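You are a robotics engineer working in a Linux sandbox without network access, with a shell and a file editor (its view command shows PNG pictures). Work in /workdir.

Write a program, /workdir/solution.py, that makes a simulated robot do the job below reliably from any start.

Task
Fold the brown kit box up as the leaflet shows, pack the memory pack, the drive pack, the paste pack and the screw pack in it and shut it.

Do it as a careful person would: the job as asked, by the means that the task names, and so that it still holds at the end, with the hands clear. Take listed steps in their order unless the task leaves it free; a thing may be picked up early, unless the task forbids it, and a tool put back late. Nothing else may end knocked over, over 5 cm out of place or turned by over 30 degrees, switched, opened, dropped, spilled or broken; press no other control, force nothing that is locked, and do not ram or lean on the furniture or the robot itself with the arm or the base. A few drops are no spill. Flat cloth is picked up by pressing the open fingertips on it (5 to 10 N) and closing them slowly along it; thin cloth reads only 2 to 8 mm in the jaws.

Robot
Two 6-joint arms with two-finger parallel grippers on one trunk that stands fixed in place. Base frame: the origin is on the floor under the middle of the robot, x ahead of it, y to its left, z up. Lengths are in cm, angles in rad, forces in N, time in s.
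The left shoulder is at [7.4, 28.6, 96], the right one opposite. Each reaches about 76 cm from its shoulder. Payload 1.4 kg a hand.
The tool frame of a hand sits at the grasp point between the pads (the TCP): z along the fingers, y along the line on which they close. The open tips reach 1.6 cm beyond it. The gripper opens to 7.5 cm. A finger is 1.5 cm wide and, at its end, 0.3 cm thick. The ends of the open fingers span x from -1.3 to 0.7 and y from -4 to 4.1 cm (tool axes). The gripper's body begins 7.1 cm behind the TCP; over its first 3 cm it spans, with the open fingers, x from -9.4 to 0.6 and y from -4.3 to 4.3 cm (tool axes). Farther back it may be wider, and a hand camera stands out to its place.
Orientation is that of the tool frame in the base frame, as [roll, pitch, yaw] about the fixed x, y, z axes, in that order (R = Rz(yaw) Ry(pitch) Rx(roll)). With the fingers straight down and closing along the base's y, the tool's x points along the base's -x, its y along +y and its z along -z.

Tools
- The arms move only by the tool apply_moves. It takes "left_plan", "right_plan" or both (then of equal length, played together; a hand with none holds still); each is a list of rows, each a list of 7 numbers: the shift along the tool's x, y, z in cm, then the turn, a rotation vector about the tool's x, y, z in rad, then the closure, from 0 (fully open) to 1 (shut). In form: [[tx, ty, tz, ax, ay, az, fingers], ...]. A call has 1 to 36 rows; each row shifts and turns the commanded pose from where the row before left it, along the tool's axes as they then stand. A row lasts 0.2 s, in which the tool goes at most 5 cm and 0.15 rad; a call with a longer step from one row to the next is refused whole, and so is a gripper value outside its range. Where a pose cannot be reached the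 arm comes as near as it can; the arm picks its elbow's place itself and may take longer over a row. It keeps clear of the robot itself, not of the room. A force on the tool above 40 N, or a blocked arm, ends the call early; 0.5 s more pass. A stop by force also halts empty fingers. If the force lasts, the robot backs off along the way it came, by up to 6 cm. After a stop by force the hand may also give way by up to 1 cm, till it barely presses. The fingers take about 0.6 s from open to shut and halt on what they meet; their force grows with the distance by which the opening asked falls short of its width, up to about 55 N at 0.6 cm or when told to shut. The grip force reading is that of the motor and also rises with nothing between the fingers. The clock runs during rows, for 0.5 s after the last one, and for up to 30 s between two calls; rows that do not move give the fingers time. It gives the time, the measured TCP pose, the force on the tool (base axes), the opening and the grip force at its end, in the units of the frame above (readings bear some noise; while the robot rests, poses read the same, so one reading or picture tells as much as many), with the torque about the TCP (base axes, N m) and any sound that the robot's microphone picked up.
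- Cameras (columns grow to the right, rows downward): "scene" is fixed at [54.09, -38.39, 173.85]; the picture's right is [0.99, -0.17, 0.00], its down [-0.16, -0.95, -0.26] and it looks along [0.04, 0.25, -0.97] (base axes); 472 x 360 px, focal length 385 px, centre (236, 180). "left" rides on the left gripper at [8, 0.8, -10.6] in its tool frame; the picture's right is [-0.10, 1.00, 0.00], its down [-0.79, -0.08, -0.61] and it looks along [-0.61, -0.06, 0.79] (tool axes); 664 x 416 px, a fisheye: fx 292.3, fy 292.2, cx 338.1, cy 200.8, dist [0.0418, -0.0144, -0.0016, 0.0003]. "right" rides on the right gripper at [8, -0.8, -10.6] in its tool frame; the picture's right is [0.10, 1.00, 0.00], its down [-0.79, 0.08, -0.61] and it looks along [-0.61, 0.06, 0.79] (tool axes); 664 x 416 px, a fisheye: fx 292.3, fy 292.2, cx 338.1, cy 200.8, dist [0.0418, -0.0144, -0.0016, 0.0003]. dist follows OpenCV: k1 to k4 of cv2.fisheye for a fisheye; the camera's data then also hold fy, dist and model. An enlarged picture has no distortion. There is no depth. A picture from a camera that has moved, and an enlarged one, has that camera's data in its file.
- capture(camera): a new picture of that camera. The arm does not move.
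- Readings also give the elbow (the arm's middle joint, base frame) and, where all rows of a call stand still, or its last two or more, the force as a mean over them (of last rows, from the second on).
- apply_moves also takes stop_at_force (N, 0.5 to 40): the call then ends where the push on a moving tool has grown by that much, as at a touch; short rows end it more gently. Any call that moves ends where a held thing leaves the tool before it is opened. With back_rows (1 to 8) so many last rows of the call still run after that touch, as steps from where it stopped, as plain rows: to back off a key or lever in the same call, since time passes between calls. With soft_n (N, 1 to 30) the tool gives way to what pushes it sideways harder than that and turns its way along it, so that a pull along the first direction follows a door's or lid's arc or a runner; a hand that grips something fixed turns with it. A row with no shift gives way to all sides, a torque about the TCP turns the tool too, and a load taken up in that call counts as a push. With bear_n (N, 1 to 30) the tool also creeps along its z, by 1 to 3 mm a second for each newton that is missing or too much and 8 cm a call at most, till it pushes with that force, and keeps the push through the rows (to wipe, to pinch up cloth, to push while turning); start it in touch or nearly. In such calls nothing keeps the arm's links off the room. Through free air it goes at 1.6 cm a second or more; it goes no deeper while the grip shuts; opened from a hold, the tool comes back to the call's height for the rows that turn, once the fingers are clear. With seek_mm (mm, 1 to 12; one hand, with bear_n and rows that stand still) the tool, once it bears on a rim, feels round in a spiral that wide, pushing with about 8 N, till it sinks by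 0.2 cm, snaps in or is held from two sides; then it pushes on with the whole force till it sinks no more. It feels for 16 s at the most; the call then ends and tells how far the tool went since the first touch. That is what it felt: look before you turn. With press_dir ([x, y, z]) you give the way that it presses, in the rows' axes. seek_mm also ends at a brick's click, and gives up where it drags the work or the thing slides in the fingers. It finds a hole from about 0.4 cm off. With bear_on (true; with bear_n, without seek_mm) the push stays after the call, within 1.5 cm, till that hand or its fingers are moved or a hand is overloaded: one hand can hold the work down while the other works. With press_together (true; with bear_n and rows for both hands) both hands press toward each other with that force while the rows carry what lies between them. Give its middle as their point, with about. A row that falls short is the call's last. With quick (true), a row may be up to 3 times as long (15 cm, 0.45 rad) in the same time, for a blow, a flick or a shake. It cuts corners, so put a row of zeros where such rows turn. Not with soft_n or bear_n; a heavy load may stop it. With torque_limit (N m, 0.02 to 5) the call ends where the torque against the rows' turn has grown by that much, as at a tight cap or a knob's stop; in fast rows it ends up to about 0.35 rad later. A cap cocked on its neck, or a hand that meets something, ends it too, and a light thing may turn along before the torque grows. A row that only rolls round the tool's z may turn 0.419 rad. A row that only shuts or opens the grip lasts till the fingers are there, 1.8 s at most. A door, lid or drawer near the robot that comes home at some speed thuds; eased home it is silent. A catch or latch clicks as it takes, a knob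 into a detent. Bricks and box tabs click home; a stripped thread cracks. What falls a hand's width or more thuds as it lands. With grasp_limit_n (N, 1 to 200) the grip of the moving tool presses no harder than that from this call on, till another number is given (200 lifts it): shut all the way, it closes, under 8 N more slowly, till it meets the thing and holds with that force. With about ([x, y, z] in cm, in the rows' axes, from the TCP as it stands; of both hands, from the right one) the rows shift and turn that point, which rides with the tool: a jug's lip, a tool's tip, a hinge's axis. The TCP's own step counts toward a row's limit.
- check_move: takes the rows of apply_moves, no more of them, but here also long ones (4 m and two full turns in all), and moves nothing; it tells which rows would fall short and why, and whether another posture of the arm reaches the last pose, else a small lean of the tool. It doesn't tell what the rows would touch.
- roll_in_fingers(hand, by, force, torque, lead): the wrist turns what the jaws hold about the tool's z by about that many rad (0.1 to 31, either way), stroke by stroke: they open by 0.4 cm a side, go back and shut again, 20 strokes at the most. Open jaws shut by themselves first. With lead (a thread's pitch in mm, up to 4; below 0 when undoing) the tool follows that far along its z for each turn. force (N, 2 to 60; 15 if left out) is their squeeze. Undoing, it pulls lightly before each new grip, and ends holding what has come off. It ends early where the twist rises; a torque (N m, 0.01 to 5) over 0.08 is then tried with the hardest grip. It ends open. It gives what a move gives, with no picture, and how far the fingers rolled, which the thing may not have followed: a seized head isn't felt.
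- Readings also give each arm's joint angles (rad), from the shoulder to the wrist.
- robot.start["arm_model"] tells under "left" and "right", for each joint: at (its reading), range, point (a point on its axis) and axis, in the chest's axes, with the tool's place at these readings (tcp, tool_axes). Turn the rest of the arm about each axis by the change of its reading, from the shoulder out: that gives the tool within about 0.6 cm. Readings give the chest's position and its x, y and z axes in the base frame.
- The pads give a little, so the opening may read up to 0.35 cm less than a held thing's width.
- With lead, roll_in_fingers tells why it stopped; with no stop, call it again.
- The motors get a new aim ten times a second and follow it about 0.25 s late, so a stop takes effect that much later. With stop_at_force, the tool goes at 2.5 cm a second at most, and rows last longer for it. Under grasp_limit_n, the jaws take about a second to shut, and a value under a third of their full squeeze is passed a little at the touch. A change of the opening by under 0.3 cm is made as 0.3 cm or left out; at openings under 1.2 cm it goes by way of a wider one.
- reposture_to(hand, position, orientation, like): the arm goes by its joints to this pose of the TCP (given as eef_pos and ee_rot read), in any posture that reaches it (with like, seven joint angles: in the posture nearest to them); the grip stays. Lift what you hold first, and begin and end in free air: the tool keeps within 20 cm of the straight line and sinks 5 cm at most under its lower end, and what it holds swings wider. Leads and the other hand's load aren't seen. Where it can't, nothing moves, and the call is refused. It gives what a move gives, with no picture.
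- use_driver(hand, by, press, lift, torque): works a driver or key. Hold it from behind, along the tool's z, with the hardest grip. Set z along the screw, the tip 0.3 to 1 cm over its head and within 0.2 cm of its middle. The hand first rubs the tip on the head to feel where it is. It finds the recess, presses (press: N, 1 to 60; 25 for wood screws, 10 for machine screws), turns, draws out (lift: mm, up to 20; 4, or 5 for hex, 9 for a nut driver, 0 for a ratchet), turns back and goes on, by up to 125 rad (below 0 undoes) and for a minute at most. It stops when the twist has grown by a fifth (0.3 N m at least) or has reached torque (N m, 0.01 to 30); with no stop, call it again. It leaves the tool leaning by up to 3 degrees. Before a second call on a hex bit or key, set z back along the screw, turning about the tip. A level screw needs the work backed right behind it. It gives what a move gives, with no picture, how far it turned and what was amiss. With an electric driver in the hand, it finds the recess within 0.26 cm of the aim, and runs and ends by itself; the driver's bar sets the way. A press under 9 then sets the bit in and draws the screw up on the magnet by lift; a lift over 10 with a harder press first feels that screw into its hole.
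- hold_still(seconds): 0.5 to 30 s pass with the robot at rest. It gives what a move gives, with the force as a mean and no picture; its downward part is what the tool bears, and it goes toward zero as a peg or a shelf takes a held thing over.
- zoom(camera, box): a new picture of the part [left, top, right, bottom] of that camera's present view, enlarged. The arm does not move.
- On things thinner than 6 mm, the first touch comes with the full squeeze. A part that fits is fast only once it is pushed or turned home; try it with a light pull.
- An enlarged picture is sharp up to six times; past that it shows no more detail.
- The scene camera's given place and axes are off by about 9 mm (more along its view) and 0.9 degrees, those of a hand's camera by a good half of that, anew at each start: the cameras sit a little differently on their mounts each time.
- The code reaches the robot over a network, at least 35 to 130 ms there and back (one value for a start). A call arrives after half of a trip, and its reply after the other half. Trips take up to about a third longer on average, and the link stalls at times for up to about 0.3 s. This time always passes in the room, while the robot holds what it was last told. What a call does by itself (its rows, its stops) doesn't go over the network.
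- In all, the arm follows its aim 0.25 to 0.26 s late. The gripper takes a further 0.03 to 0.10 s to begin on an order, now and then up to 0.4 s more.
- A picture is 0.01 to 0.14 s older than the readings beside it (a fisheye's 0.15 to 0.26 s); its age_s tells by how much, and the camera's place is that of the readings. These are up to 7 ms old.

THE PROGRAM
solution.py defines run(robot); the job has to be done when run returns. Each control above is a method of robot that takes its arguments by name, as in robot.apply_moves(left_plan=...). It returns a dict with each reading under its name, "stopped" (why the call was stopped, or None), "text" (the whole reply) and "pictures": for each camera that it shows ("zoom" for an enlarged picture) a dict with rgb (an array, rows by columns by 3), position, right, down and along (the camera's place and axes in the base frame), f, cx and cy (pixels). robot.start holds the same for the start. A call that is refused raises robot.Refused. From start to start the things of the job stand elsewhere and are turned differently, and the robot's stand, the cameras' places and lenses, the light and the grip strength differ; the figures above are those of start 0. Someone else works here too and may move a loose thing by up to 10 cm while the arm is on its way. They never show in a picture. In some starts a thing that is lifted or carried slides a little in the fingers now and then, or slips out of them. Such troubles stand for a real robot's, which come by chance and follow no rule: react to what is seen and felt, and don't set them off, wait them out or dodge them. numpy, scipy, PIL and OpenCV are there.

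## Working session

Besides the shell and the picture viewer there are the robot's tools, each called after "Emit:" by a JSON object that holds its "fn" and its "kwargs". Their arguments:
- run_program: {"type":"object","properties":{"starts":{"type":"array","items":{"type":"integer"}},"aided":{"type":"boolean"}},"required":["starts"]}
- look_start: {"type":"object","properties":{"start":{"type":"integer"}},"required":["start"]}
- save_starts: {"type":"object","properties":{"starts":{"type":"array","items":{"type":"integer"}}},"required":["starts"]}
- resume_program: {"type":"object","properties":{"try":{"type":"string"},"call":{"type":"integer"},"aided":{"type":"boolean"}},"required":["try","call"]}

Start 0 reads:
t: 0.0
left_eef_pos: [26.79, 5.03, 95.4]
left_ee_rot: [-3.126, 0.0, 3.138]
left_ft_force: [0.2, 0.5, -0.5]
left_ft_torque: [-0.03, 0.03, 0.02]
left_grip_width: 7.51
left_finger_force: 0.1
left_joint angles: [0.777, 0.309, 0.0, 1.571, 1.25, 1.56, 0.773]
left_elbow: [13.2, 23.01, 121.19]
right_eef_pos: [37.96, -24.05, 95.2]
right_ee_rot: [3.133, 0.0, -3.141]
right_ft_force: [-0.4, -0.2, -0.2]
right_ft_torque: [-0.01, -0.01, 0.01]
right_grip_width: 7.51
right_finger_force: 0.1
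right_joint angles: [0.159, 0.374, 0.0, 1.491, 1.276, 1.562, 0.159]
right_elbow: [17.51, -28.2, 120.62]
chest position: [0.01, 0.01, 96.01]
chest axes: [[1.0, -0.0002, 0.0], [0.0002, 1.0, 0.0], [0.0, 0.0, 1.0]]
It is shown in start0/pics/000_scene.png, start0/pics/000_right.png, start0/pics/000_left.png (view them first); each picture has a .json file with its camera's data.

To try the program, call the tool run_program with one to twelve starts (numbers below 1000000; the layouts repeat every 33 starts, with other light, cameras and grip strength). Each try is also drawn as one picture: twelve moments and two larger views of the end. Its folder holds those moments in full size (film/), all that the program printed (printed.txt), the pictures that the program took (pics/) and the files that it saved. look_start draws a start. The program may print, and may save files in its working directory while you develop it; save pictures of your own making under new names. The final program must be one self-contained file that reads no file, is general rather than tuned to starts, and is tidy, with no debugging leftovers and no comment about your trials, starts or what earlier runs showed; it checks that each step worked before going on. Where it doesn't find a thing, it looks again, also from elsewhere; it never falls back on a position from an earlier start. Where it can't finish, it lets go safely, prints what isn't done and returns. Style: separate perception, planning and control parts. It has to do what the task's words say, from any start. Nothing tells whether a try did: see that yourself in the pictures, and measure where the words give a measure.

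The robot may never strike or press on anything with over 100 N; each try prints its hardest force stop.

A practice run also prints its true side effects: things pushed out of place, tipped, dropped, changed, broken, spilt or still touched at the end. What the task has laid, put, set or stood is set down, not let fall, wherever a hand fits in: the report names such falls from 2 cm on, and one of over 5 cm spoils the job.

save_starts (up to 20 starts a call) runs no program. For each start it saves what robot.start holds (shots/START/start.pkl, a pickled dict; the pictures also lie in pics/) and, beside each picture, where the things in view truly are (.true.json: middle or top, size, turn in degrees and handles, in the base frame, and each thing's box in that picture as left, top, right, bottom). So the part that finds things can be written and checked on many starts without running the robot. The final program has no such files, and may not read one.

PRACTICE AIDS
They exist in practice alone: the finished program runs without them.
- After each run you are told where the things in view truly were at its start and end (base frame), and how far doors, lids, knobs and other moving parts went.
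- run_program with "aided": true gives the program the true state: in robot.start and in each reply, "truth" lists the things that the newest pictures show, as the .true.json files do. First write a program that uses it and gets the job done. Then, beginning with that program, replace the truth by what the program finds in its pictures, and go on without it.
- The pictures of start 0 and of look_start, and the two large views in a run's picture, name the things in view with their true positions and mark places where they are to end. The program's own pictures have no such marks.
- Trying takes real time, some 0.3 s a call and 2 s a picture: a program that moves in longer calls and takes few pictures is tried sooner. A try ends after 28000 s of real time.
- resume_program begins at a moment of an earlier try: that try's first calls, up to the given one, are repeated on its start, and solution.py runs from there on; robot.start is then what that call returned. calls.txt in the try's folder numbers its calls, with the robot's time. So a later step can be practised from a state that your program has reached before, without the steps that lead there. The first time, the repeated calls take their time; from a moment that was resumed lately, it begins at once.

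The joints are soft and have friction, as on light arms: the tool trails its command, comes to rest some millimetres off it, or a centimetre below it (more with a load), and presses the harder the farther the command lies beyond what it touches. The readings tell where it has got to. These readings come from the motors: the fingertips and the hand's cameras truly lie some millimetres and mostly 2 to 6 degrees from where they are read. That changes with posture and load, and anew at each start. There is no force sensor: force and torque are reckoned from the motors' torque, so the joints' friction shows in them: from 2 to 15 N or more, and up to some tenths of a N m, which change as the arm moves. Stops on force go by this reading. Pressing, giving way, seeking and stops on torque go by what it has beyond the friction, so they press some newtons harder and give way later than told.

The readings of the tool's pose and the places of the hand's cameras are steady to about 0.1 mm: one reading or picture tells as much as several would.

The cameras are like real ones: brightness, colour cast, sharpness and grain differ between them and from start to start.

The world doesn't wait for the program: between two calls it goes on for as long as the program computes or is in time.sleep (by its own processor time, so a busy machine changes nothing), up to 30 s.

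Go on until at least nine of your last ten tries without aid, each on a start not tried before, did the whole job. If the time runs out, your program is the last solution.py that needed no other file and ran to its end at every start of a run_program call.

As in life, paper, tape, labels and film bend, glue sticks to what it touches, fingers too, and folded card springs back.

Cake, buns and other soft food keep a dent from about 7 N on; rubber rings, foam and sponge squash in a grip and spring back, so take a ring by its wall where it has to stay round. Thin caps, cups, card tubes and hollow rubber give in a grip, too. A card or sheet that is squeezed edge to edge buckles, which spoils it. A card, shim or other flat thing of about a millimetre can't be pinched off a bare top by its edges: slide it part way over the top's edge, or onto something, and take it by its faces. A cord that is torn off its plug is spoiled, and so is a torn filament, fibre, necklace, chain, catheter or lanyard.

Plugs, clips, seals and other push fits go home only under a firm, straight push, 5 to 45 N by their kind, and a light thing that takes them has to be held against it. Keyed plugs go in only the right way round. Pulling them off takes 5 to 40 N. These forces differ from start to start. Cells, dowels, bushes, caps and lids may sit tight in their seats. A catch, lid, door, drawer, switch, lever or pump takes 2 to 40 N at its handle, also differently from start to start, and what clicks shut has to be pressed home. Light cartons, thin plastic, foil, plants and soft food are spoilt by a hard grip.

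```bash
cd /workdir; ls -laR . | head -50; cat start0/pics/*.json; nproc; free -g; python3 -V
```

```text
.:
total 16
drwxr-xr-x  4 agent agent 4096 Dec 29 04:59 .
drwxr-xr-x 22 root  root  4096 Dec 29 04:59 ..
drwxr-xr-x  2 agent agent 4096 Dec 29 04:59 pics
drwxr-xr-x  3 agent agent 4096 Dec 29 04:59 start0

./pics:
total 8
drwxr-xr-x 2 agent agent 4096 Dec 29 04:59 .
drwxr-xr-x 4 agent agent 4096 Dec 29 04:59 ..

./start0:
total 12
drwxr-xr-x 3 agent agent 4096 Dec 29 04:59 .
drwxr-xr-x 4 agent agent 4096 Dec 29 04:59 ..
drwxr-xr-x 2 agent agent 4096 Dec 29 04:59 pics

./start0/pics:
total 1064
drwxr-xr-x 2 agent agent   4096 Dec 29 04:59 .
drwxr-xr-x 3 agent agent   4096 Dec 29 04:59 ..
-rw-r--r-- 1 agent agent    274 Jan  1  1970 000_left.json
-rw-r--r-- 1 agent agent 351221 Jan  1  1970 000_left.png
-rw-r--r-- 1 agent agent    273 Jan  1  1970 000_right.json
-rw-r--r-- 1 agent agent 404589 Jan  1  1970 000_right.png
-rw-r--r-- 1 agent agent    195 Jan  1  1970 000_scene.json
-rw-r--r-- 1 agent agent 307843 Jan  1  1970 000_scene.png
{"position": [18.91, 6.02, 106.02], "right": [0.0998, 0.9948, -0.0153], "down": [0.7865, -0.0694, 0.6136], "along": [0.6094, -0.0734, -0.7895], "f": 292.3, "cx": 338.1, "cy": 200.8, "fy": 292.2, "dist": [0.0418, -0.0144, -0.0016, 0.0003], "model": "fisheye", "age_s": 0.181}{"position": [30.02, -24.97, 105.83], "right": [-0.0983, 0.9952, 0.0088], "down": [0.787, 0.0724, 0.6127], "along": [0.6091, 0.0671, -0.7902], "f": 292.3, "cx": 338.1, "cy": 200.8, "fy": 292.2, "dist": [0.0418, -0.0144, -0.0016, 0.0003], "model": "fisheye", "age_s": 0.241}{"position": [54.09, -38.39, 173.85], "right": [0.9854, -0.17, 0.0], "down": [-0.1643, -0.9525, -0.2563], "along": [0.0436, 0.2526, -0.9666], "f": 385.3, "cx": 236.0, "cy": 180.0, "age_s": 0.045}2
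               total        used        free      shared  buff/cache   available
Mem:               3           0           3           0           0           3
Swap:              0           0           0
Python 3.13.15
```

View /workdir/start0/pics/000_scene.png

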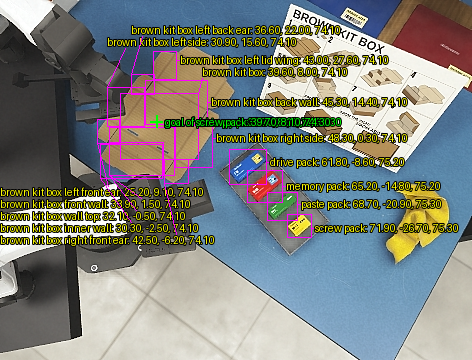

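View /workdir/start0/pics/000_right.png

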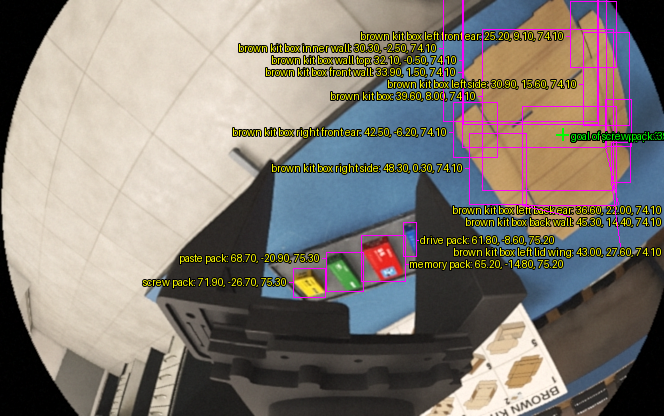

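View /workdir/start0/pics/000_left.png

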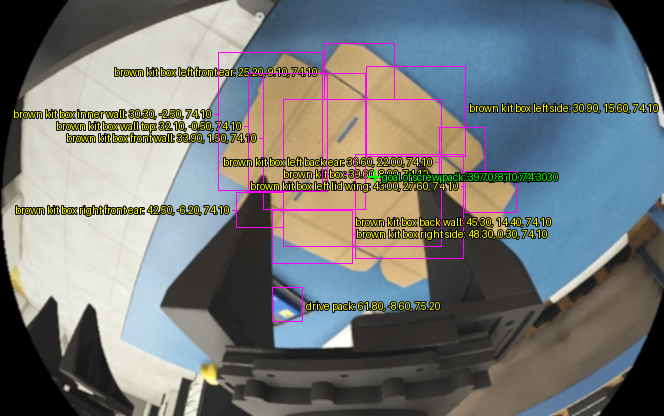

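Emit:
{"fn": "save_starts", "kwargs": {"starts": [0,1,2,3,4,5,6,7,8,9,10,11,12,13,14,15,16,17,18,19]}}

```text
shots/0: start.pkl, pics/000_scene.true.json, pics/000_right.true.json, pics/000_left.true.json
shots/1: start.pkl, pics/000_scene.true.json, pics/000_right.true.json, pics/000_left.true.json
shots/2: start.pkl, pics/000_scene.true.json, pics/000_right.true.json, pics/000_left.true.json
shots/3: start.pkl, pics/000_scene.true.json, pics/000_right.true.json, pics/000_left.true.json
shots/4: start.pkl, pics/000_scene.true.json, pics/000_right.true.json, pics/000_left.true.json
shots/5: start.pkl, pics/000_scene.true.json, pics/000_right.true.json, pics/000_left.true.json
shots/6: start.pkl, pics/000_scene.true.json, pics/000_right.true.json, pics/000_left.true.json
shots/7: start.pkl, pics/000_scene.true.json, pics/000_right.true.json, pics/000_left.true.json
shots/8: start.pkl, pics/000_scene.true.json, pics/000_right.true.json, pics/000_left.true.json
shots/9: start.pkl, pics/000_scene.true.json, pics/000_right.true.json, pics/000_left.true.json
shots/10: start.pkl, pics/000_scene.true.json, pics/000_right.true.json, pics/000_left.true.json
shots/11: start.pkl, pics/000_scene.true.json, pics/000_right.true.json, pics/000_left.true.json
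shots/12: start.pkl, pics/000_scene.true.json, pics/000_right.true.json, pics/000_left.true.json
shots/13: start.pkl, pics/000_scene.true.json, pics/000_right.true.json, pics/000_left.true.json
shots/14: start.pkl, pics/000_scene.true.json, pics/000_right.true.json, pics/000_left.true.json
shots/15: start.pkl, pics/000_scene.true.json, pics/000_right.true.json, pics/000_left.true.json
shots/16: start.pkl, pics/000_scene.true.json, pics/000_right.true.json, pics/000_left.true.json
shots/17: start.pkl, pics/000_scene.true.json, pics/000_right.true.json, pics/000_left.true.json
shots/18: start.pkl, pics/000_scene.true.json, pics/000_right.true.json, pics/000_left.true.json
shots/19: start.pkl, pics/000_scene.true.json, pics/000_right.true.json, pics/000_left.true.json
```

Emit:
{"fn": "save_starts", "kwargs": {"starts": [20,21,22,23,24,25,26,27,28,29,30,31,32]}}

```text
shots/20: start.pkl, pics/000_scene.true.json, pics/000_right.true.json, pics/000_left.true.json
shots/21: start.pkl, pics/000_scene.true.json, pics/000_right.true.json, pics/000_left.true.json
shots/22: start.pkl, pics/000_scene.true.json, pics/000_right.true.json, pics/000_left.true.json
shots/23: start.pkl, pics/000_scene.true.json, pics/000_right.true.json, pics/000_left.true.json
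shots/24: start.pkl, pics/000_scene.true.json, pics/000_right.true.json, pics/000_left.true.json
shots/25: start.pkl, pics/000_scene.true.json, pics/000_right.true.json, pics/000_left.true.json
shots/26: start.pkl, pics/000_scene.true.json, pics/000_right.true.json, pics/000_left.true.json
shots/27: start.pkl, pics/000_scene.true.json, pics/000_right.true.json, pics/000_left.true.json
shots/28: start.pkl, pics/000_scene.true.json, pics/000_right.true.json, pics/000_left.true.json
shots/29: start.pkl, pics/000_scene.true.json, pics/000_right.true.json, pics/000_left.true.json
shots/30: start.pkl, pics/000_scene.true.json, pics/000_right.true.json, pics/000_left.true.json
shots/31: start.pkl, pics/000_scene.true.json, pics/000_right.true.json, pics/000_left.true.json
shots/32: start.pkl, pics/000_scene.true.json, pics/000_right.true.json, pics/000_left.true.json
```

```bash
cd /workdir; ls -R shots/0; cat shots/0/pics/000_scene.true.json; echo; python3 -c "
import pickle
s=pickle.load(open('shots/0/start.pkl','rb'))
for k,v in s.items():
    if k=='pictures':
        for c,p in v.items(): print(c,{a:(b if a!='rgb' else b.shape) for a,b in p.items()})
    else: print(k,v)
"; pip list 2>/dev/null
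```

```text
shots/0:
pics
start.pkl

shots/0/pics:
000_left.json
000_left.png
000_left.true.json
000_right.json
000_right.png
000_right.true.json
000_scene.json
000_scene.png
000_scene.true.json
{"time_s": 0.0, "things": [{"name": "brown kit box", "centre": [39.6, 8.0, 74.1], "size": [18.3, 12.3, 0.3], "yaw": -42.0, "tilt": 0, "foot_top_z": [74.0, 74.3], "box": [120, 93, 198, 159]}, {"name": "memory pack", "centre": [65.2, -14.8, 75.2], "size": [8.5, 4.2, 1.7], "yaw": 29.0, "tilt": 0, "foot_top_z": [74.4, 76.1], "box": [247, 170, 282, 202]}, {"name": "brown kit box inside", "top": [39.7, 8.1, 74.3], "size": [15.6, 8.6], "yaw": -42.0}, {"name": "drive pack", "centre": [61.8, -8.6, 75.2], "size": [9.8, 4.0, 1.7], "yaw": 29.0, "tilt": 0, "foot_top_z": [74.4, 76.1], "box": [229, 149, 266, 184]}, {"name": "paste pack", "centre": [68.7, -20.9, 75.3], "size": [8.0, 2.8, 1.8], "yaw": 29.0, "tilt": 0, "foot_top_z": [74.4, 76.2], "box": [267, 192, 297, 220]}, {"name": "screw pack", "centre": [71.9, -26.7, 75.3], "size": [5.0, 3.4, 1.8], "yaw": 29.0, "tilt": 0, "foot_top_z": [74.4, 76.2], "box": [287, 214, 311, 237]}, {"name": "brown kit box left front ear", "centre": [25.2, 9.1, 74.1], "handles": [[24.4, 6.7, 74.1]], "moves": "turns", "axis": [-0.75, 0.66, 0.0], "pivot": [27.0, 11.3, 74.1], "now": -0.0, "shut_open": [90.0, 0.0], "box": [97, 119, 119, 143]}, {"name": "brown kit box front wall", "centre": [33.9, 1.5, 74.1], "moves": "turns", "axis": [-0.75, 0.66, 0.0], "pivot": [35.5, 3.4, 74.1], "now": -0.0, "shut_open": [90.0, 0.0], "box": [109, 127, 174, 175]}, {"name": "brown kit box wall top", "centre": [32.1, -0.5, 74.1], "moves": "turns", "axis": [-0.75, 0.66, 0.0], "pivot": [32.3, -0.2, 74.1], "now": -0.0, "shut_open": [90.0, 0.0], "box": [109, 142, 163, 175]}, {"name": "brown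 kit box inner wall", "centre": [30.3, -2.5, 74.1], "handles": [[29.3, -3.7, 74.1]], "moves": "turns", "axis": [-0.75, 0.66, 0.0], "pivot": [31.9, -0.7, 74.1], "now": -0.0, "shut_open": [90.0, 0.0], "box": [100, 144, 162, 178]}, {"name": "brown kit box left side", "centre": [30.9, 15.6, 74.1], "moves": "turns", "axis": [0.66, 0.75, 0.0], "pivot": [32.8, 14.0, 74.1], "now": 0.0, "shut_open": [90.0, 0.0], "box": [107, 87, 144, 126]}, {"name": "brown kit box left back ear", "centre": [36.6, 22.0, 74.1], "handles": [[38.7, 22.9, 74.1]], "moves": "turns", "axis": [0.75, -0.66, 0.0], "pivot": [34.8, 20.0, 74.1], "now": 0.0, "shut_open": [90.0, 0.0], "box": [131, 74, 154, 94]}, {"name": "brown kit box right front ear", "centre": [42.5, -6.2, 74.1], "handles": [[40.6, -7.7, 74.1]], "moves": "turns", "axis": [-0.75, 0.66, 0.0], "pivot": [44.5, -4.1, 74.1], "now": -0.0, "shut_open": [90.0, 0.0], "box": [164, 159, 188, 183]}, {"name": "brown kit box back wall", "centre": [45.3, 14.4, 74.1], "moves": "turns", "axis": [0.75, -0.66, 0.0], "pivot": [43.7, 12.6, 74.1], "now": -0.0, "shut_open": [90.0, 0.0], "box": [145, 80, 207, 124]}, {"name": "brown kit box right side", "centre": [48.3, 0.3, 74.1], "moves": "turns", "axis": [-0.66, -0.75, 0.0], "pivot": [46.5, 1.9, 74.1], "now": 0.0, "shut_open": [90.0, 0.0], "box": [175, 125, 212, 167]}, {"name": "brown kit box left lid wing", "centre": [43.0, 27.6, 74.1], "handles": [[42.6, 29.4, 74.1]], "moves": "turns", "axis": [0.66, 0.75, 0.0], "pivot": [44.1, 26.2, 74.1], "now": 0.0, "shut_open": [90.0, 0.0], "box": [153, 51, 176, 79]}]}
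stopped None
text t: 0.0
left_eef_pos: [26.79, 5.03, 95.4]
left_ee_rot: [-3.126, 0.0, 3.138]
left_ft_force: [0.2, 0.5, -0.5]
left_ft_torque: [-0.03, 0.03, 0.02]
left_grip_width: 7.51
left_finger_force: 0.1
left_joint angles: [0.777, 0.309, 0.0, 1.571, 1.25, 1.56, 0.773]
left_elbow: [13.2, 23.01, 121.19]
right_eef_pos: [37.96, -24.05, 95.2]
right_ee_rot: [3.133, 0.0, -3.141]
right_ft_force: [-0.4, -0.2, -0.2]
right_ft_torque: [-0.01, -0.01, 0.01]
right_grip_width: 7.51
right_finger_force: 0.1
right_joint angles: [0.159, 0.374, 0.0, 1.491, 1.276, 1.562, 0.159]
right_elbow: [17.51, -28.2, 120.62]
chest position: [0.01, 0.01, 96.01]
chest axes: [[1.0, -0.0002, 0.0], [0.0002, 1.0, 0.0], [0.0, 0.0, 1.0]]
t 0.0
left_eef_pos [26.79, 5.03, 95.4]
left_ee_rot [-3.126, 0.0, 3.138]
left_ft_force [0.2, 0.5, -0.5]
left_ft_torque [-0.03, 0.03, 0.02]
left_grip_width 7.51
left_finger_force 0.1
left_joint angles [0.777, 0.309, 0.0, 1.571, 1.25, 1.56, 0.773]
left_elbow [13.2, 23.01, 121.19]
right_eef_pos [37.96, -24.05, 95.2]
right_ee_rot [3.133, 0.0, -3.141]
right_ft_force [-0.4, -0.2, -0.2]
right_ft_torque [-0.01, -0.01, 0.01]
right_grip_width 7.51
right_finger_force 0.1
right_joint angles [0.159, 0.374, 0.0, 1.491, 1.276, 1.562, 0.159]
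right_elbow [17.51, -28.2, 120.62]
chest position [0.01, 0.01, 96.01]
chest axes [[1.0, -0.0002, 0.0], [0.0002, 1.0, 0.0], [0.0, 0.0, 1.0]]
scene {'position': array([ 54.09, -38.39, 173.85]), 'right': array([ 0.9854, -0.17  ,  0.    ]), 'down': array([-0.1643, -0.9525, -0.2563]), 'along': array([ 0.0436,  0.2526, -0.9666]), 'f': 385.3, 'cx': 236.0, 'cy': 180.0, 'age_s': 0.045, 'rgb': (360, 472, 3)}
right {'position': array([ 30.02, -24.97, 105.83]), 'right': array([-0.0983,  0.9952,  0.0088]), 'down': array([0.787 , 0.0724, 0.6127]), 'along': array([ 0.6091,  0.0671, -0.7902]), 'f': 292.3, 'cx': 338.1, 'cy': 200.8, 'fy': 292.2, 'dist': array([ 0.0418, -0.0144, -0.0016,  0.0003]), 'model': 'fisheye', 'age_s': 0.241, 'rgb': (416, 664, 3)}
left {'position': array([ 18.91,   6.02, 106.02]), 'right': array([ 0.0998,  0.9948, -0.0153]), 'down': array([ 0.7865, -0.0694,  0.6136]), 'along': array([ 0.6094, -0.0734, -0.7895]), 'f': 292.3, 'cx': 338.1, 'cy': 200.8, 'fy': 292.2, 'dist': array([ 0.0418, -0.0144, -0.0016,  0.0003]), 'model': 'fisheye', 'age_s': 0.181, 'rgb': (416, 664, 3)}
arm_model {'left': {'at': [0.77615, 0.30892, 0.00017, 1.57097, 1.25053, 1.55963, 0.77266], 'range': [[-2.58309, 3.01942], [-1.53589, 2.05949], [0.0, 0.0], [0.03491, 3.05433], [-1.53589, 1.53589], [0.03491, 3.10669], [-2.05949, 2.05949]], 'point': [[6.0, 30.0, -4.09], [7.43, 28.6, 0.0], [7.43, 28.6, 0.0], [13.15, 22.98, 25.15], [31.11, 5.35, 23.42], [33.99, 2.52, 16.06], [31.17, 5.24, 12.49]], 'axis': [[0.0, 0.0, -1.0], [0.7005, 0.7137, 0.0], [0.0, 0.0, 0.0], [0.7005, 0.7137, 0.0], [0.7005, 0.7137, 0.0], [0.7136, -0.7005, 0.0113], [-0.0003, 0.0159, 0.9999]], 'slides': [False, False, False, False, False, False, False], 'tcp': [26.78, 5.04, -0.61], 'tool_axes': [[-1.0, 0.0035, -0.0004], [0.0035, 0.9999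, -0.0159], [0.0003, -0.0159, -0.9999]]}, 'right': {'at': [0.15865, 0.37385, 0.0, 1.49069, 1.27601, 1.56242, 0.15882], 'range': [[-2.58309, 3.01942], [-1.53589, 2.05949], [0.0, 0.0], [0.03491, 3.05433], [-1.53589, 1.53589], [0.03491, 3.10669], [-2.05949, 2.05949]], 'point': [[6.0, -30.0, -4.09], [7.97, -29.68, 0.0], [7.97, -29.68, 0.0], [17.49, -28.16, 24.58], [42.37, -24.18, 23.23], [46.27, -23.56, 15.83], [42.37, -24.15, 12.3]], 'axis': [[0.0, 0.0, 1.0], [-0.1579, 0.9874, 0.0], [0.0, 0.0, 0.0], [-0.1579, 0.9874, 0.0], [-0.1579, 0.9874, 0.0], [-0.9874, -0.1579, -0.0012], [-0.0002, 0.0084, -1.0]], 'slides': [False, False, False, False, False, False, False], 'tcp': [37.97, -24.04, -0.8], 'tool_axes': [[-1.0, 0.0003, 0.0002], [0.0003, 1.0, 0.0084], [-0.0002, 0.0084, -1.0]]}}
```

```bash
cd /workdir; mkdir -p tmp; python3 -c "
from PIL import Image,ImageDraw
for part in range(3):
    im=Image.new('RGB',(472*4,360*3))
    for i in range(12):
        n=part*12+i
        if n>32: break
        a=Image.open(f'shots/{n}/pics/000_scene.png').convert('RGB')
        ImageDraw.Draw(a).text((5,5),str(n),fill=(255,0,0),font_size=24)
        im.paste(a,((i%4)*472,(i//4)*360))
    im.save(f'tmp/sheet{part}.png')
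"
```

```text
(no output)
```

View /workdir/tmp/sheet0.png

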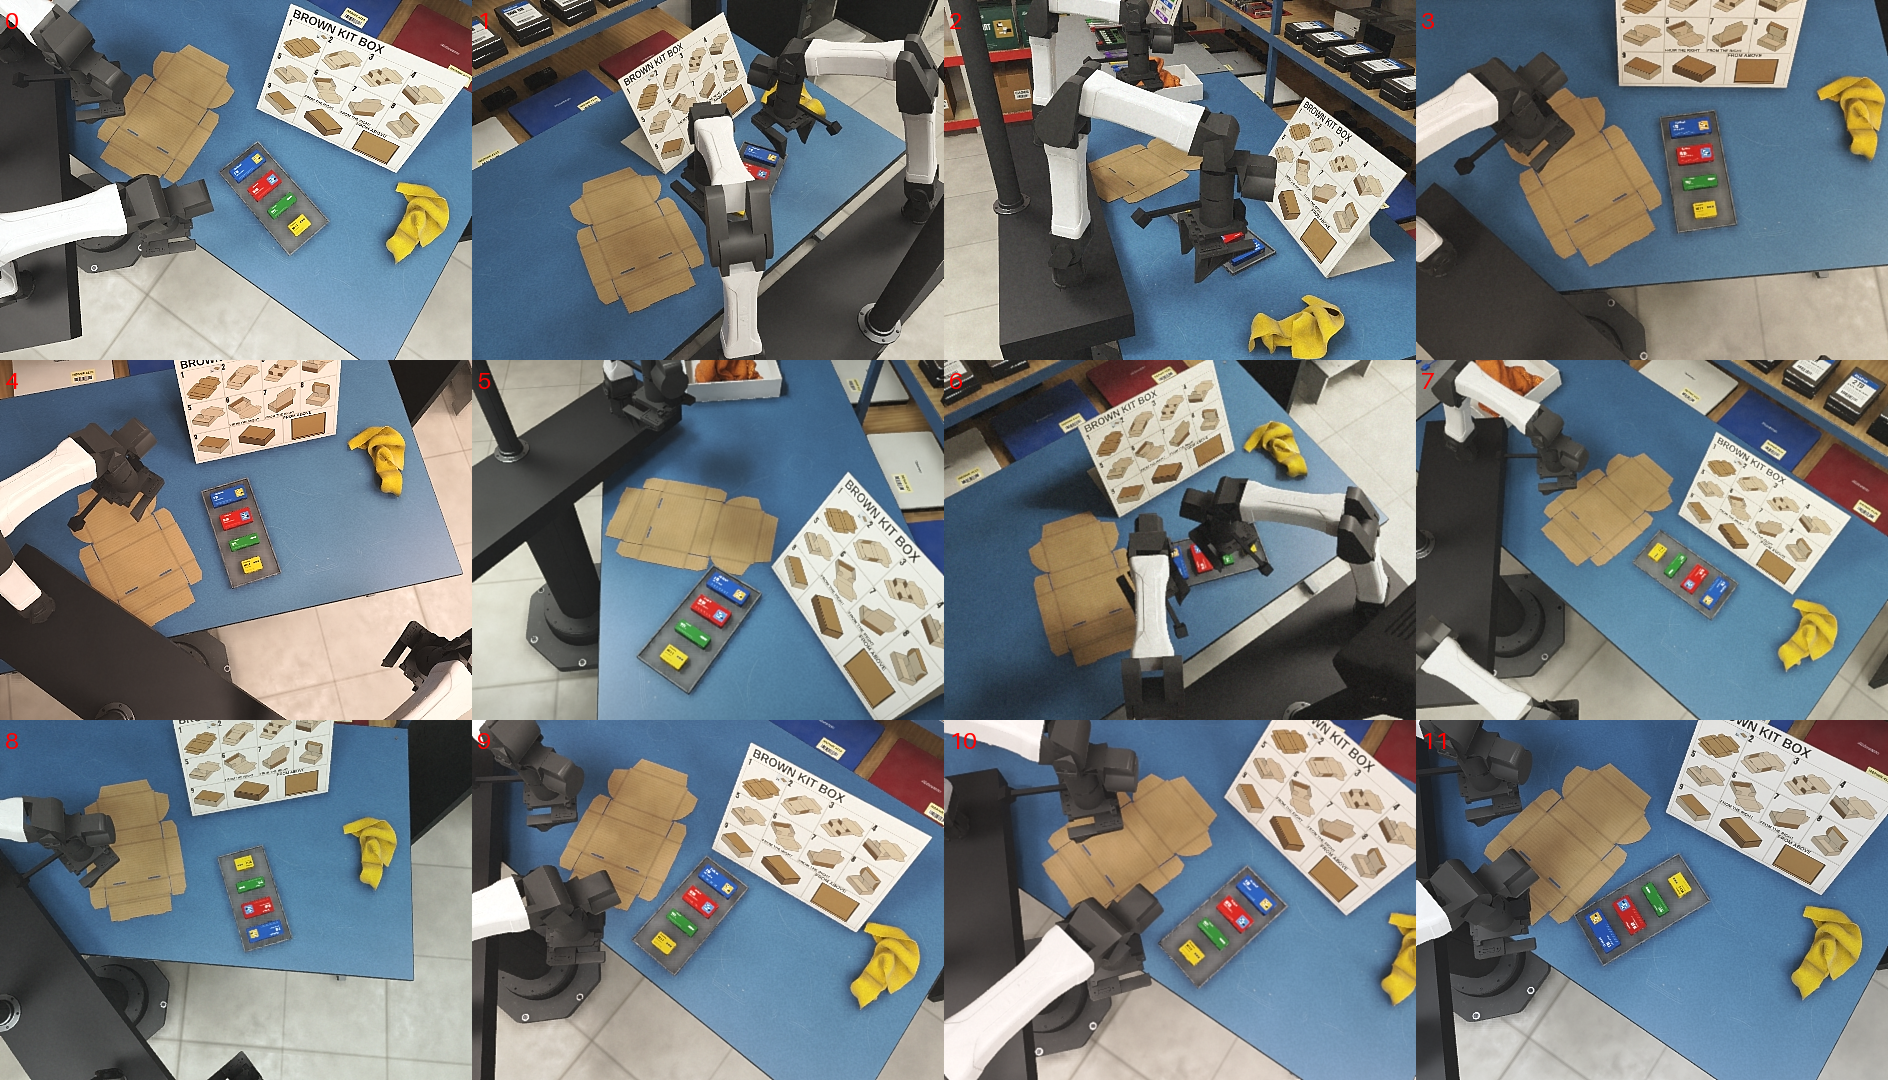

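View /workdir/tmp/sheet1.png

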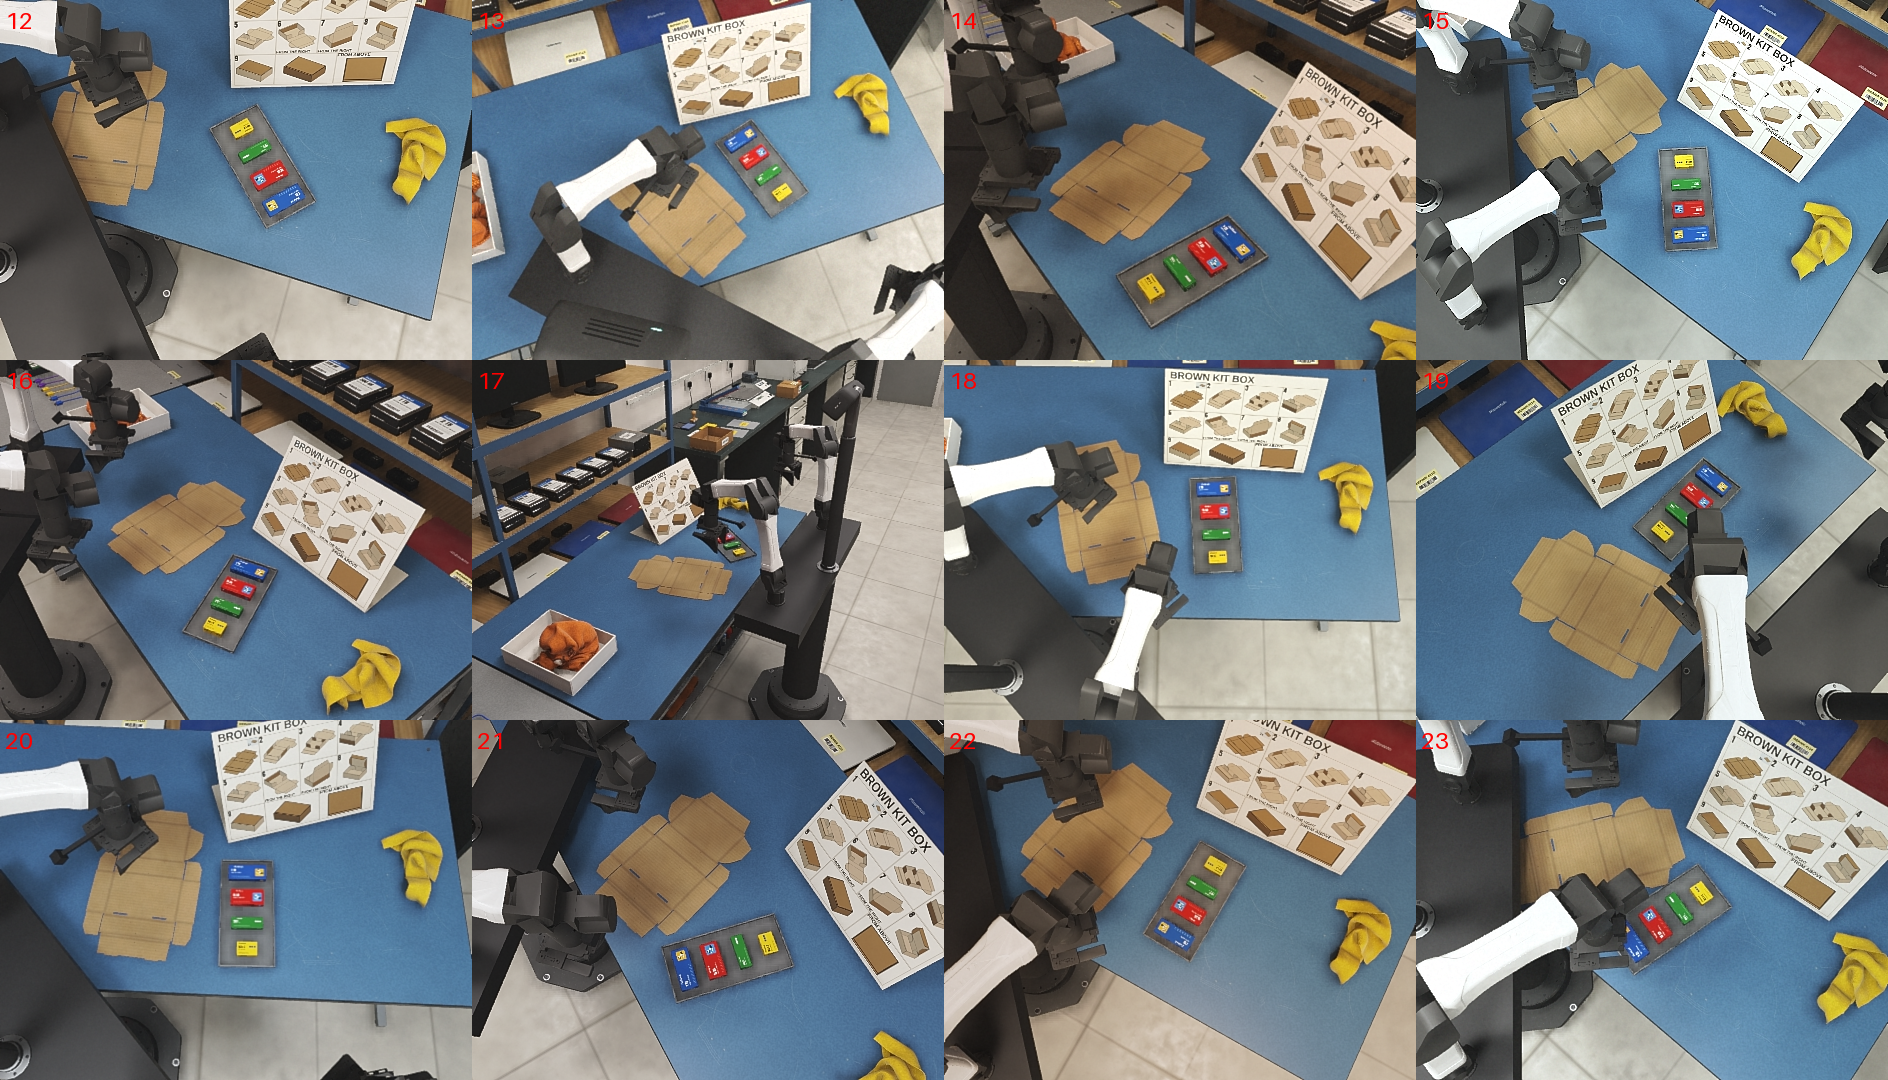

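View /workdir/tmp/sheet2.png

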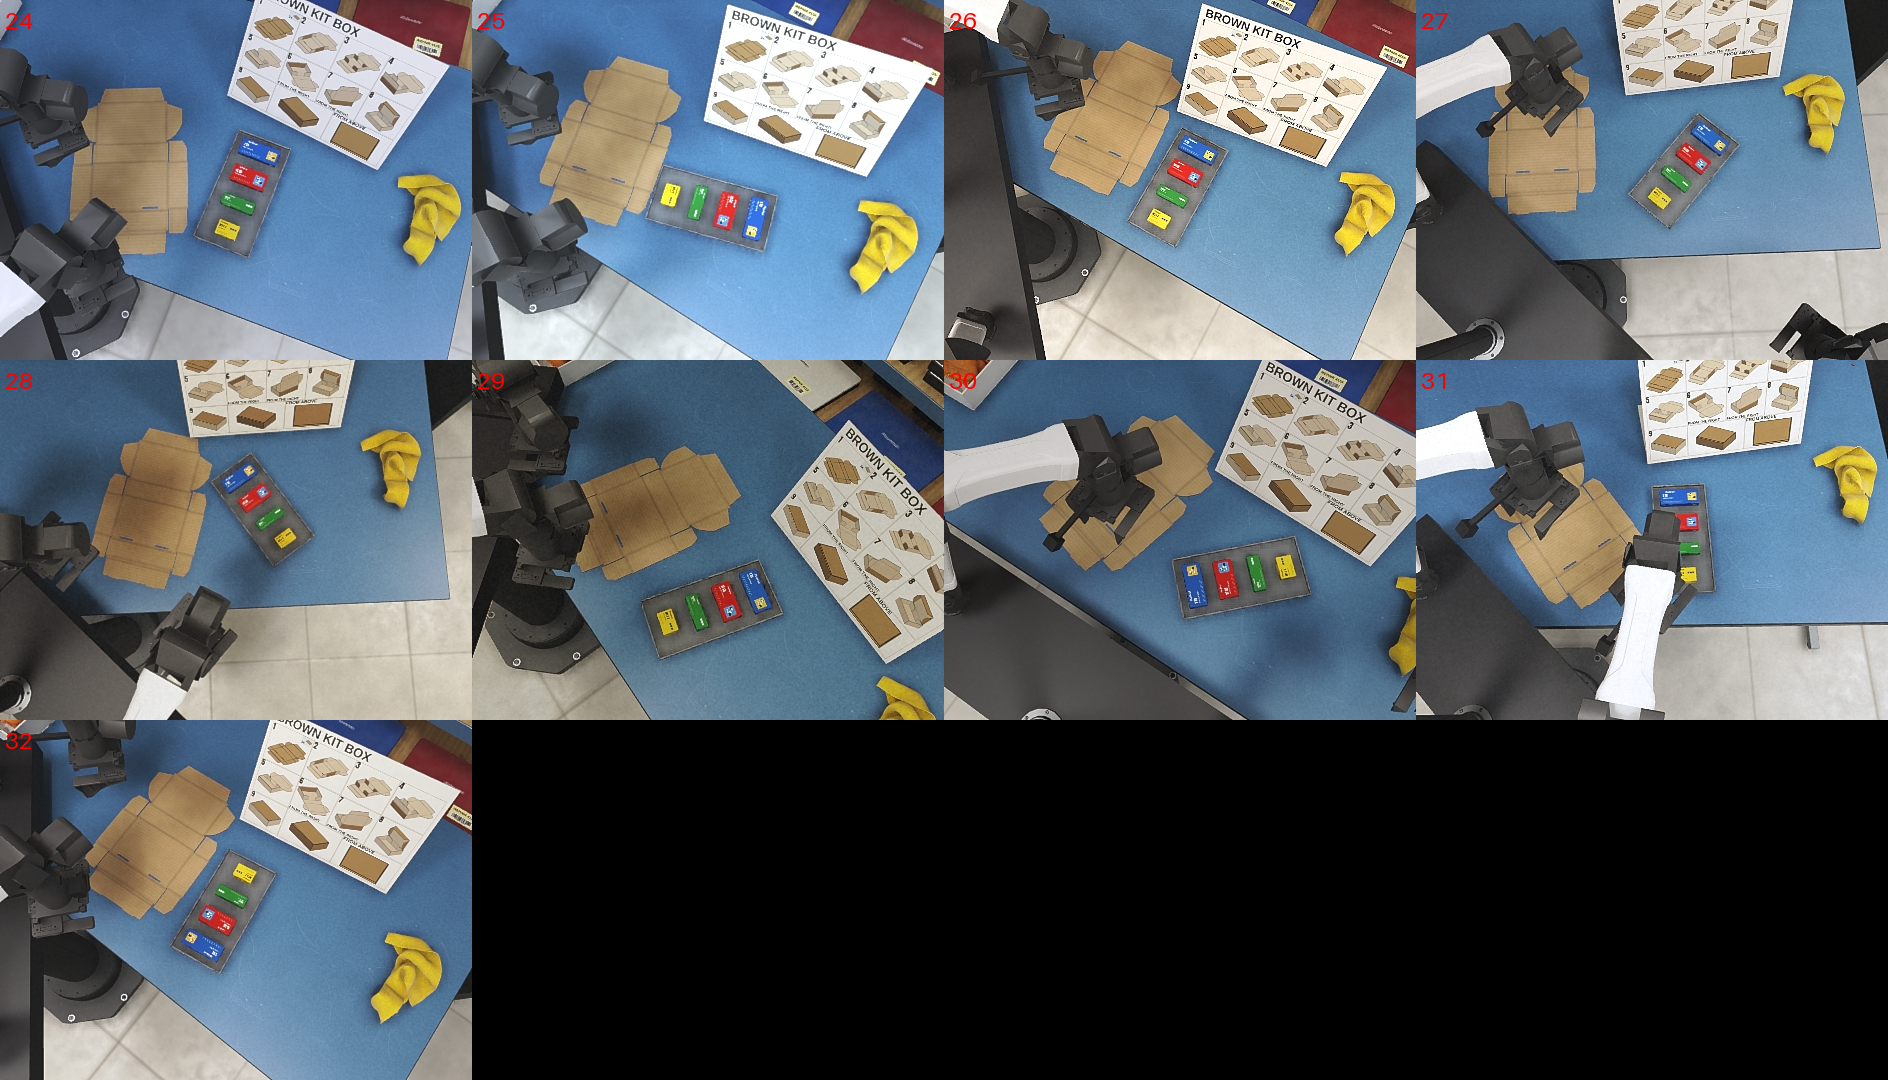

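```bash
cd /workdir; cat > solution.py <<'E'
import json
def run(robot):
    print(json.dumps(robot.start.get('truth'),default=str))
    print(dir(robot))
    for box in ([225,0,365,110],[225,0,295,55],[290,0,365,55],[225,50,295,110],[290,50,365,110]):
        pass
    for box in ([215,5,385,115],[215,15,300,70],[300,15,385,70],[215,60,300,115],[300,60,385,115]):
        r=robot.zoom(camera='scene',box=box)
        print(r['text'], {k:(v.shape if k=='rgb' else v) for k,v in r['pictures']['zoom'].items()})
E
python3 -c "
import json,pickle,numpy as np
for n in range(33):
    s=pickle.load(open(f'shots/{n}/start.pkl','rb'))
    T={}
    for c in ['scene','left','right']:
        for t in json.load(open(f'shots/{n}/pics/000_{c}.true.json'))['things']: T[t['name']]=t
    b=T.get('brown kit box',{})
    print(n,b.get('centre'),b.get('yaw'),b.get('size'),[ (T[k]['centre'][:2],T[k]['yaw']) for k in ['drive pack','screw pack'] if k in T], 'chest',s['chest position'], s['left_eef_pos'],s['right_eef_pos'],s['pictures']['scene']['position'],s['pictures']['scene']['f'])
    if n==0: names=set()
    names|=set(T)
print(names)
"
```

```text
0 [39.6, 8.0, 74.1] -42.0 [18.3, 12.3, 0.3] [([61.8, -8.6], 29.0), ([71.9, -26.7], 29.0)] chest [0.01, 0.01, 96.01] [26.79, 5.03, 95.4] [37.96, -24.05, 95.2] [ 54.09 -38.39 173.85] 385.3
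1 [50.0, 22.2, 74.1] -107.0 [18.3, 12.3, 0.3] [([49.8, -22.9], -155.0), ([41.1, -4.1], -155.0)] chest [-0.01, -0.03, 96.0] [31.76, 11.09, 97.87] [35.65, -16.87, 95.35] [-12.09  54.44 185.8 ] 494.5
2 [31.7, 23.7, 74.1] -67.0 [18.3, 12.3, 0.3] [([48.4, -23.4], -164.0), ([42.6, -3.5], -164.0)] chest [-0.0, -0.0, 96.0] [28.72, 16.9, 100.97] [27.22, -45.02, 97.43] [   6.21 -109.18  157.96] 494.5
3 [38.1, 20.5, 74.1] -20.0 [18.3, 12.3, 0.3] [([65.1, 11.9], -42.0), ([51.3, -3.6], -42.0)] chest [0.02, -0.0, 96.01] [32.03, 28.81, 95.15] [29.39, -41.32, 94.99] [ 24.56 -11.64 185.29] 492.8
4 [27.9, 20.1, 74.1] -28.0 [18.3, 12.3, 0.3] [([57.0, 10.4], -39.0), ([43.9, -5.7], -39.0)] chest [-0.0, -0.01, 96.0] [35.35, 24.68, 95.17] [37.19, -45.37, 95.23] [ 23.31 -13.73 184.07] 417.3
5 [37.1, 15.5, 74.1] -64.0 [18.3, 12.3, 0.3] [([60.8, 7.1], 3.0), ([62.0, -13.5], 3.0)] chest [-0.01, 0.0, 96.01] [27.99, 18.42, 101.29] [27.69, -44.28, 100.17] [ 91.83 -40.41 169.22] 475.6
6 [51.1, 23.6, 74.1] -104.0 [18.3, 12.3, 0.3] [([46.1, -1.0], -19.0), ([39.4, -20.6], -19.0)] chest [0.01, 0.01, 96.0] [30.84, 12.54, 99.01] [32.61, -7.43, 95.23] [  3.75  28.38 204.44] 494.5
7 [44.6, 12.0, 74.1] -50.0 [18.3, 12.3, 0.3] [([77.3, -16.7], -132.0), ([61.9, -2.8], -132.0)] chest [0.01, 0.0, 95.99] [31.19, 11.79, 95.36] [31.74, -53.31, 95.28] [ 55.46 -62.4  211.74] 494.5
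8 [42.8, 14.8, 74.1] -30.0 [18.3, 12.3, 0.3] [([58.2, -25.3], 156.0), ([66.7, -6.5], 156.0)] chest [-0.0, -0.01, 95.99] [30.91, 12.38, 95.28] [25.56, -47.43, 102.26] [ 39.61 -32.94 186.63] 405.2
9 [45.8, 12.2, 74.1] -29.0 [18.3, 12.3, 0.3] [([68.8, -1.6], -46.0), ([53.8, -15.9], -46.0)] chest [0.01, -0.0, 96.01] [31.57, 11.45, 95.25] [35.51, -17.34, 95.25] [ 60.54 -40.58 178.33] 439.9
10 [39.2, 22.2, 74.1] -64.0 [18.3, 12.3, 0.3] [([70.0, 4.4], -60.0), ([52.2, -6.0], -60.0)] chest [-0.0, -0.01, 96.01] [33.39, 21.07, 95.21] [32.76, -7.28, 95.29] [ 45.24 -20.27 172.27] 421.3
11 [42.0, 8.2, 74.1] -54.0 [18.3, 12.3, 0.3] [([49.8, -12.9], 110.0), ([69.3, -5.9], 110.0)] chest [-0.0, 0.0, 95.99] [30.96, 12.25, 95.34] [30.81, -12.54, 95.28] [ 56.63 -33.28 177.78] 458.9
12 [25.5, 20.1, 74.1] -35.0 [18.3, 12.3, 0.3] [([57.3, -14.9], -179.0), ([56.9, 5.8], -179.0)] chest [-0.0, 0.01, 96.01] [29.24, 16.07, 97.47] [28.25, -43.27, 100.71] [ 36.07 -30.7  185.9 ] 471.7
13 [33.3, 13.7, 74.1] -19.0 [18.3, 12.3, 0.3] [([62.1, 9.9], -29.0), ([52.1, -8.3], -29.0)] chest [-0.01, -0.01, 96.01] [28.87, 17.22, 99.9] [28.08, -43.35, 99.46] [  5.25  -9.51 215.63] 494.5
14 [42.6, 14.1, 74.1] -29.0 [18.3, 12.3, 0.3] [([70.0, -1.4], -50.0), ([54.1, -14.6], -50.0)] chest [0.01, 0.01, 95.99] [25.69, 9.24, 100.48] [30.24, -14.11, 97.78] [ 64.86 -63.65 156.04] 468.2
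15 [34.2, 17.4, 74.1] -62.0 [18.3, 12.3, 0.3] [([60.5, -17.4], 175.0), ([62.2, 3.2], 175.0)] chest [-0.02, 0.0, 95.99] [28.53, 17.16, 100.36] [30.79, -12.55, 95.29] [ 45.4  -41.94 206.93] 494.5
16 [49.4, 21.6, 74.1] -35.0 [18.3, 12.3, 0.3] [([75.5, 8.2], -17.0), ([69.5, -11.6], -17.0)] chest [0.01, -0.02, 96.01] [32.43, 22.79, 97.5] [31.51, -10.72, 95.28] [ 85.02 -81.49 176.84] 494.5
17 [48.3, 18.5, 74.1] -75.0 [18.3, 12.3, 0.3] [([54.6, -18.9], -125.0), ([37.7, -7.1], -125.0)] chest [0.02, -0.0, 96.01] [34.52, 19.47, 95.29] [26.51, -46.15, 98.57] [-39.   167.94 201.45] 494.5
18 [41.1, 15.3, 74.1] -32.0 [18.3, 12.3, 0.3] [([70.6, 1.4], -42.0), ([56.8, -14.0], -42.0)] chest [0.01, 0.0, 95.98] [35.86, 16.85, 95.33] [30.68, -13.0, 95.28] [ 27.14 -29.59 211.67] 494.5
19 [43.7, 19.1, 74.1] -71.0 [18.3, 12.3, 0.3] [([51.6, -23.6], -176.0), ([50.1, -2.9], -176.0)] chest [-0.01, 0.0, 96.01] [25.74, 8.67, 100.48] [26.58, -46.09, 98.49] [ 23.19  26.12 178.18] 415.8
20 [39.0, 14.3, 74.1] -50.0 [18.3, 12.3, 0.3] [([63.1, 0.8], -43.0), ([48.9, -14.3], -43.0)] chest [0.01, -0.01, 96.02] [36.14, 16.66, 95.25] [33.78, -51.12, 95.41] [ 25.83 -32.69 183.86] 458.8
21 [42.2, 6.0, 74.1] -28.0 [18.3, 12.3, 0.3] [([54.4, -17.6], 121.0), ([72.1, -6.8], 121.0)] chest [-0.0, -0.01, 96.0] [30.8, 12.53, 95.28] [32.99, -21.59, 95.28] [ 65.45 -35.14 175.59] 434.3
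22 [38.5, 14.8, 74.1] -56.0 [18.3, 12.3, 0.3] [([54.1, -13.5], 133.0), ([69.3, 0.6], 133.0)] chest [0.0, -0.01, 96.0] [37.66, 18.56, 95.27] [31.27, -10.78, 95.27] [ 51.02 -24.61 179.98] 416.0
23 [29.5, 16.0, 74.1] -81.0 [18.3, 12.3, 0.3] [([41.0, -7.0], 119.0), ([59.1, 3.1], 119.0)] chest [-0.0, 0.0, 95.99] [32.87, 22.23, 100.42] [31.77, -10.42, 95.27] [ 44.24 -28.14 177.61] 439.5
24 [40.6, 5.3, 74.1] -23.0 [18.3, 12.3, 0.3] [([72.6, -0.3], -47.0), ([57.5, -14.5], -47.0)] chest [0.01, 0.0, 96.01] [30.59, 12.82, 95.24] [29.33, -15.96, 98.31] [ 49.88 -30.73 176.08] 444.4
25 [44.1, 6.3, 74.1] -32.0 [18.3, 12.3, 0.3] [([75.2, -18.4], -120.0), ([57.2, -8.1], -120.0)] chest [0.0, 0.01, 96.01] [32.43, 8.86, 95.26] [33.32, -20.99, 99.15] [ 60.67 -33.89 175.62] 431.6
26 [41.5, 11.8, 74.1] -40.0 [18.3, 12.3, 0.3] [([62.9, -1.0], -44.0), ([48.5, -15.8], -44.0)] chest [0.0, 0.01, 96.01] [30.75, 12.62, 95.3] [32.69, -52.22, 95.39] [ 47.83 -36.12 182.4 ] 436.8
27 [33.5, 25.6, 74.1] -44.0 [18.3, 12.3, 0.3] [([65.6, -4.8], -87.0), ([44.9, -5.8], -87.0)] chest [-0.01, -0.01, 96.0] [36.67, 22.63, 95.32] [36.02, -47.37, 95.35] [ 29.95 -17.92 184.67] 435.5
28 [44.8, 7.6, 74.1] -61.0 [18.3, 12.3, 0.3] [([70.6, -2.2], -11.0), ([66.5, -22.4], -11.0)] chest [0.01, -0.0, 95.99] [26.24, 7.98, 98.66] [32.71, -21.97, 97.98] [ 49.96 -21.27 177.17] 381.0
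29 [40.8, 10.3, 74.1] -56.0 [18.3, 12.3, 0.3] [([72.2, -5.4], -62.0), ([53.9, -15.1], -62.0)] chest [0.01, 0.01, 96.03] [26.1, 7.54, 99.91] [31.07, -11.84, 95.24] [ 65.96 -38.65 175.13] 457.7
30 [43.7, 19.0, 74.1] -105.0 [18.3, 12.3, 0.3] [([36.0, -8.1], 43.0), ([50.2, -23.1], 43.0)] chest [-0.0, 0.0, 96.01] [31.87, 9.66, 95.37] [32.29, -52.71, 95.25] [ 14.31 -20.04 179.91] 481.4
31 [37.7, 19.4, 74.1] -10.0 [18.3, 12.3, 0.3] [([63.4, 8.0], -43.0), ([49.4, -7.2], -43.0)] chest [0.0, 0.01, 96.01] [28.93, 16.73, 101.4] [32.29, -8.96, 95.33] [ 22.12 -22.56 179.69] 449.1
32 [42.0, 13.0, 74.1] -42.0 [18.3, 12.3, 0.3] [([52.4, -13.5], 143.0), ([64.8, 3.0], 143.0)] chest [0.0, 0.01, 95.98] [33.78, 20.62, 98.28] [26.31, -7.73, 98.99] [ 58.77 -34.05 174.59] 418.8
{'brown kit box right lid wing', 'brown kit box lid', 'brown kit box left lid wing', 'brown kit box right front ear', 'goods tray', 'yellow cloth', 'drive pack', 'brown kit box back wall', 'brown kit box wall top', 'brown kit box left side', 'brown kit box front wall', 'screw pack', 'memory pack', 'brown kit box right side', 'brown kit box left back ear', 'brown kit box left front ear', 'brown kit box inside', 'paste pack', 'brown kit box inner wall', 'brown kit box lid flap', 'brown kit box', 'brown kit box right back ear'}
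```

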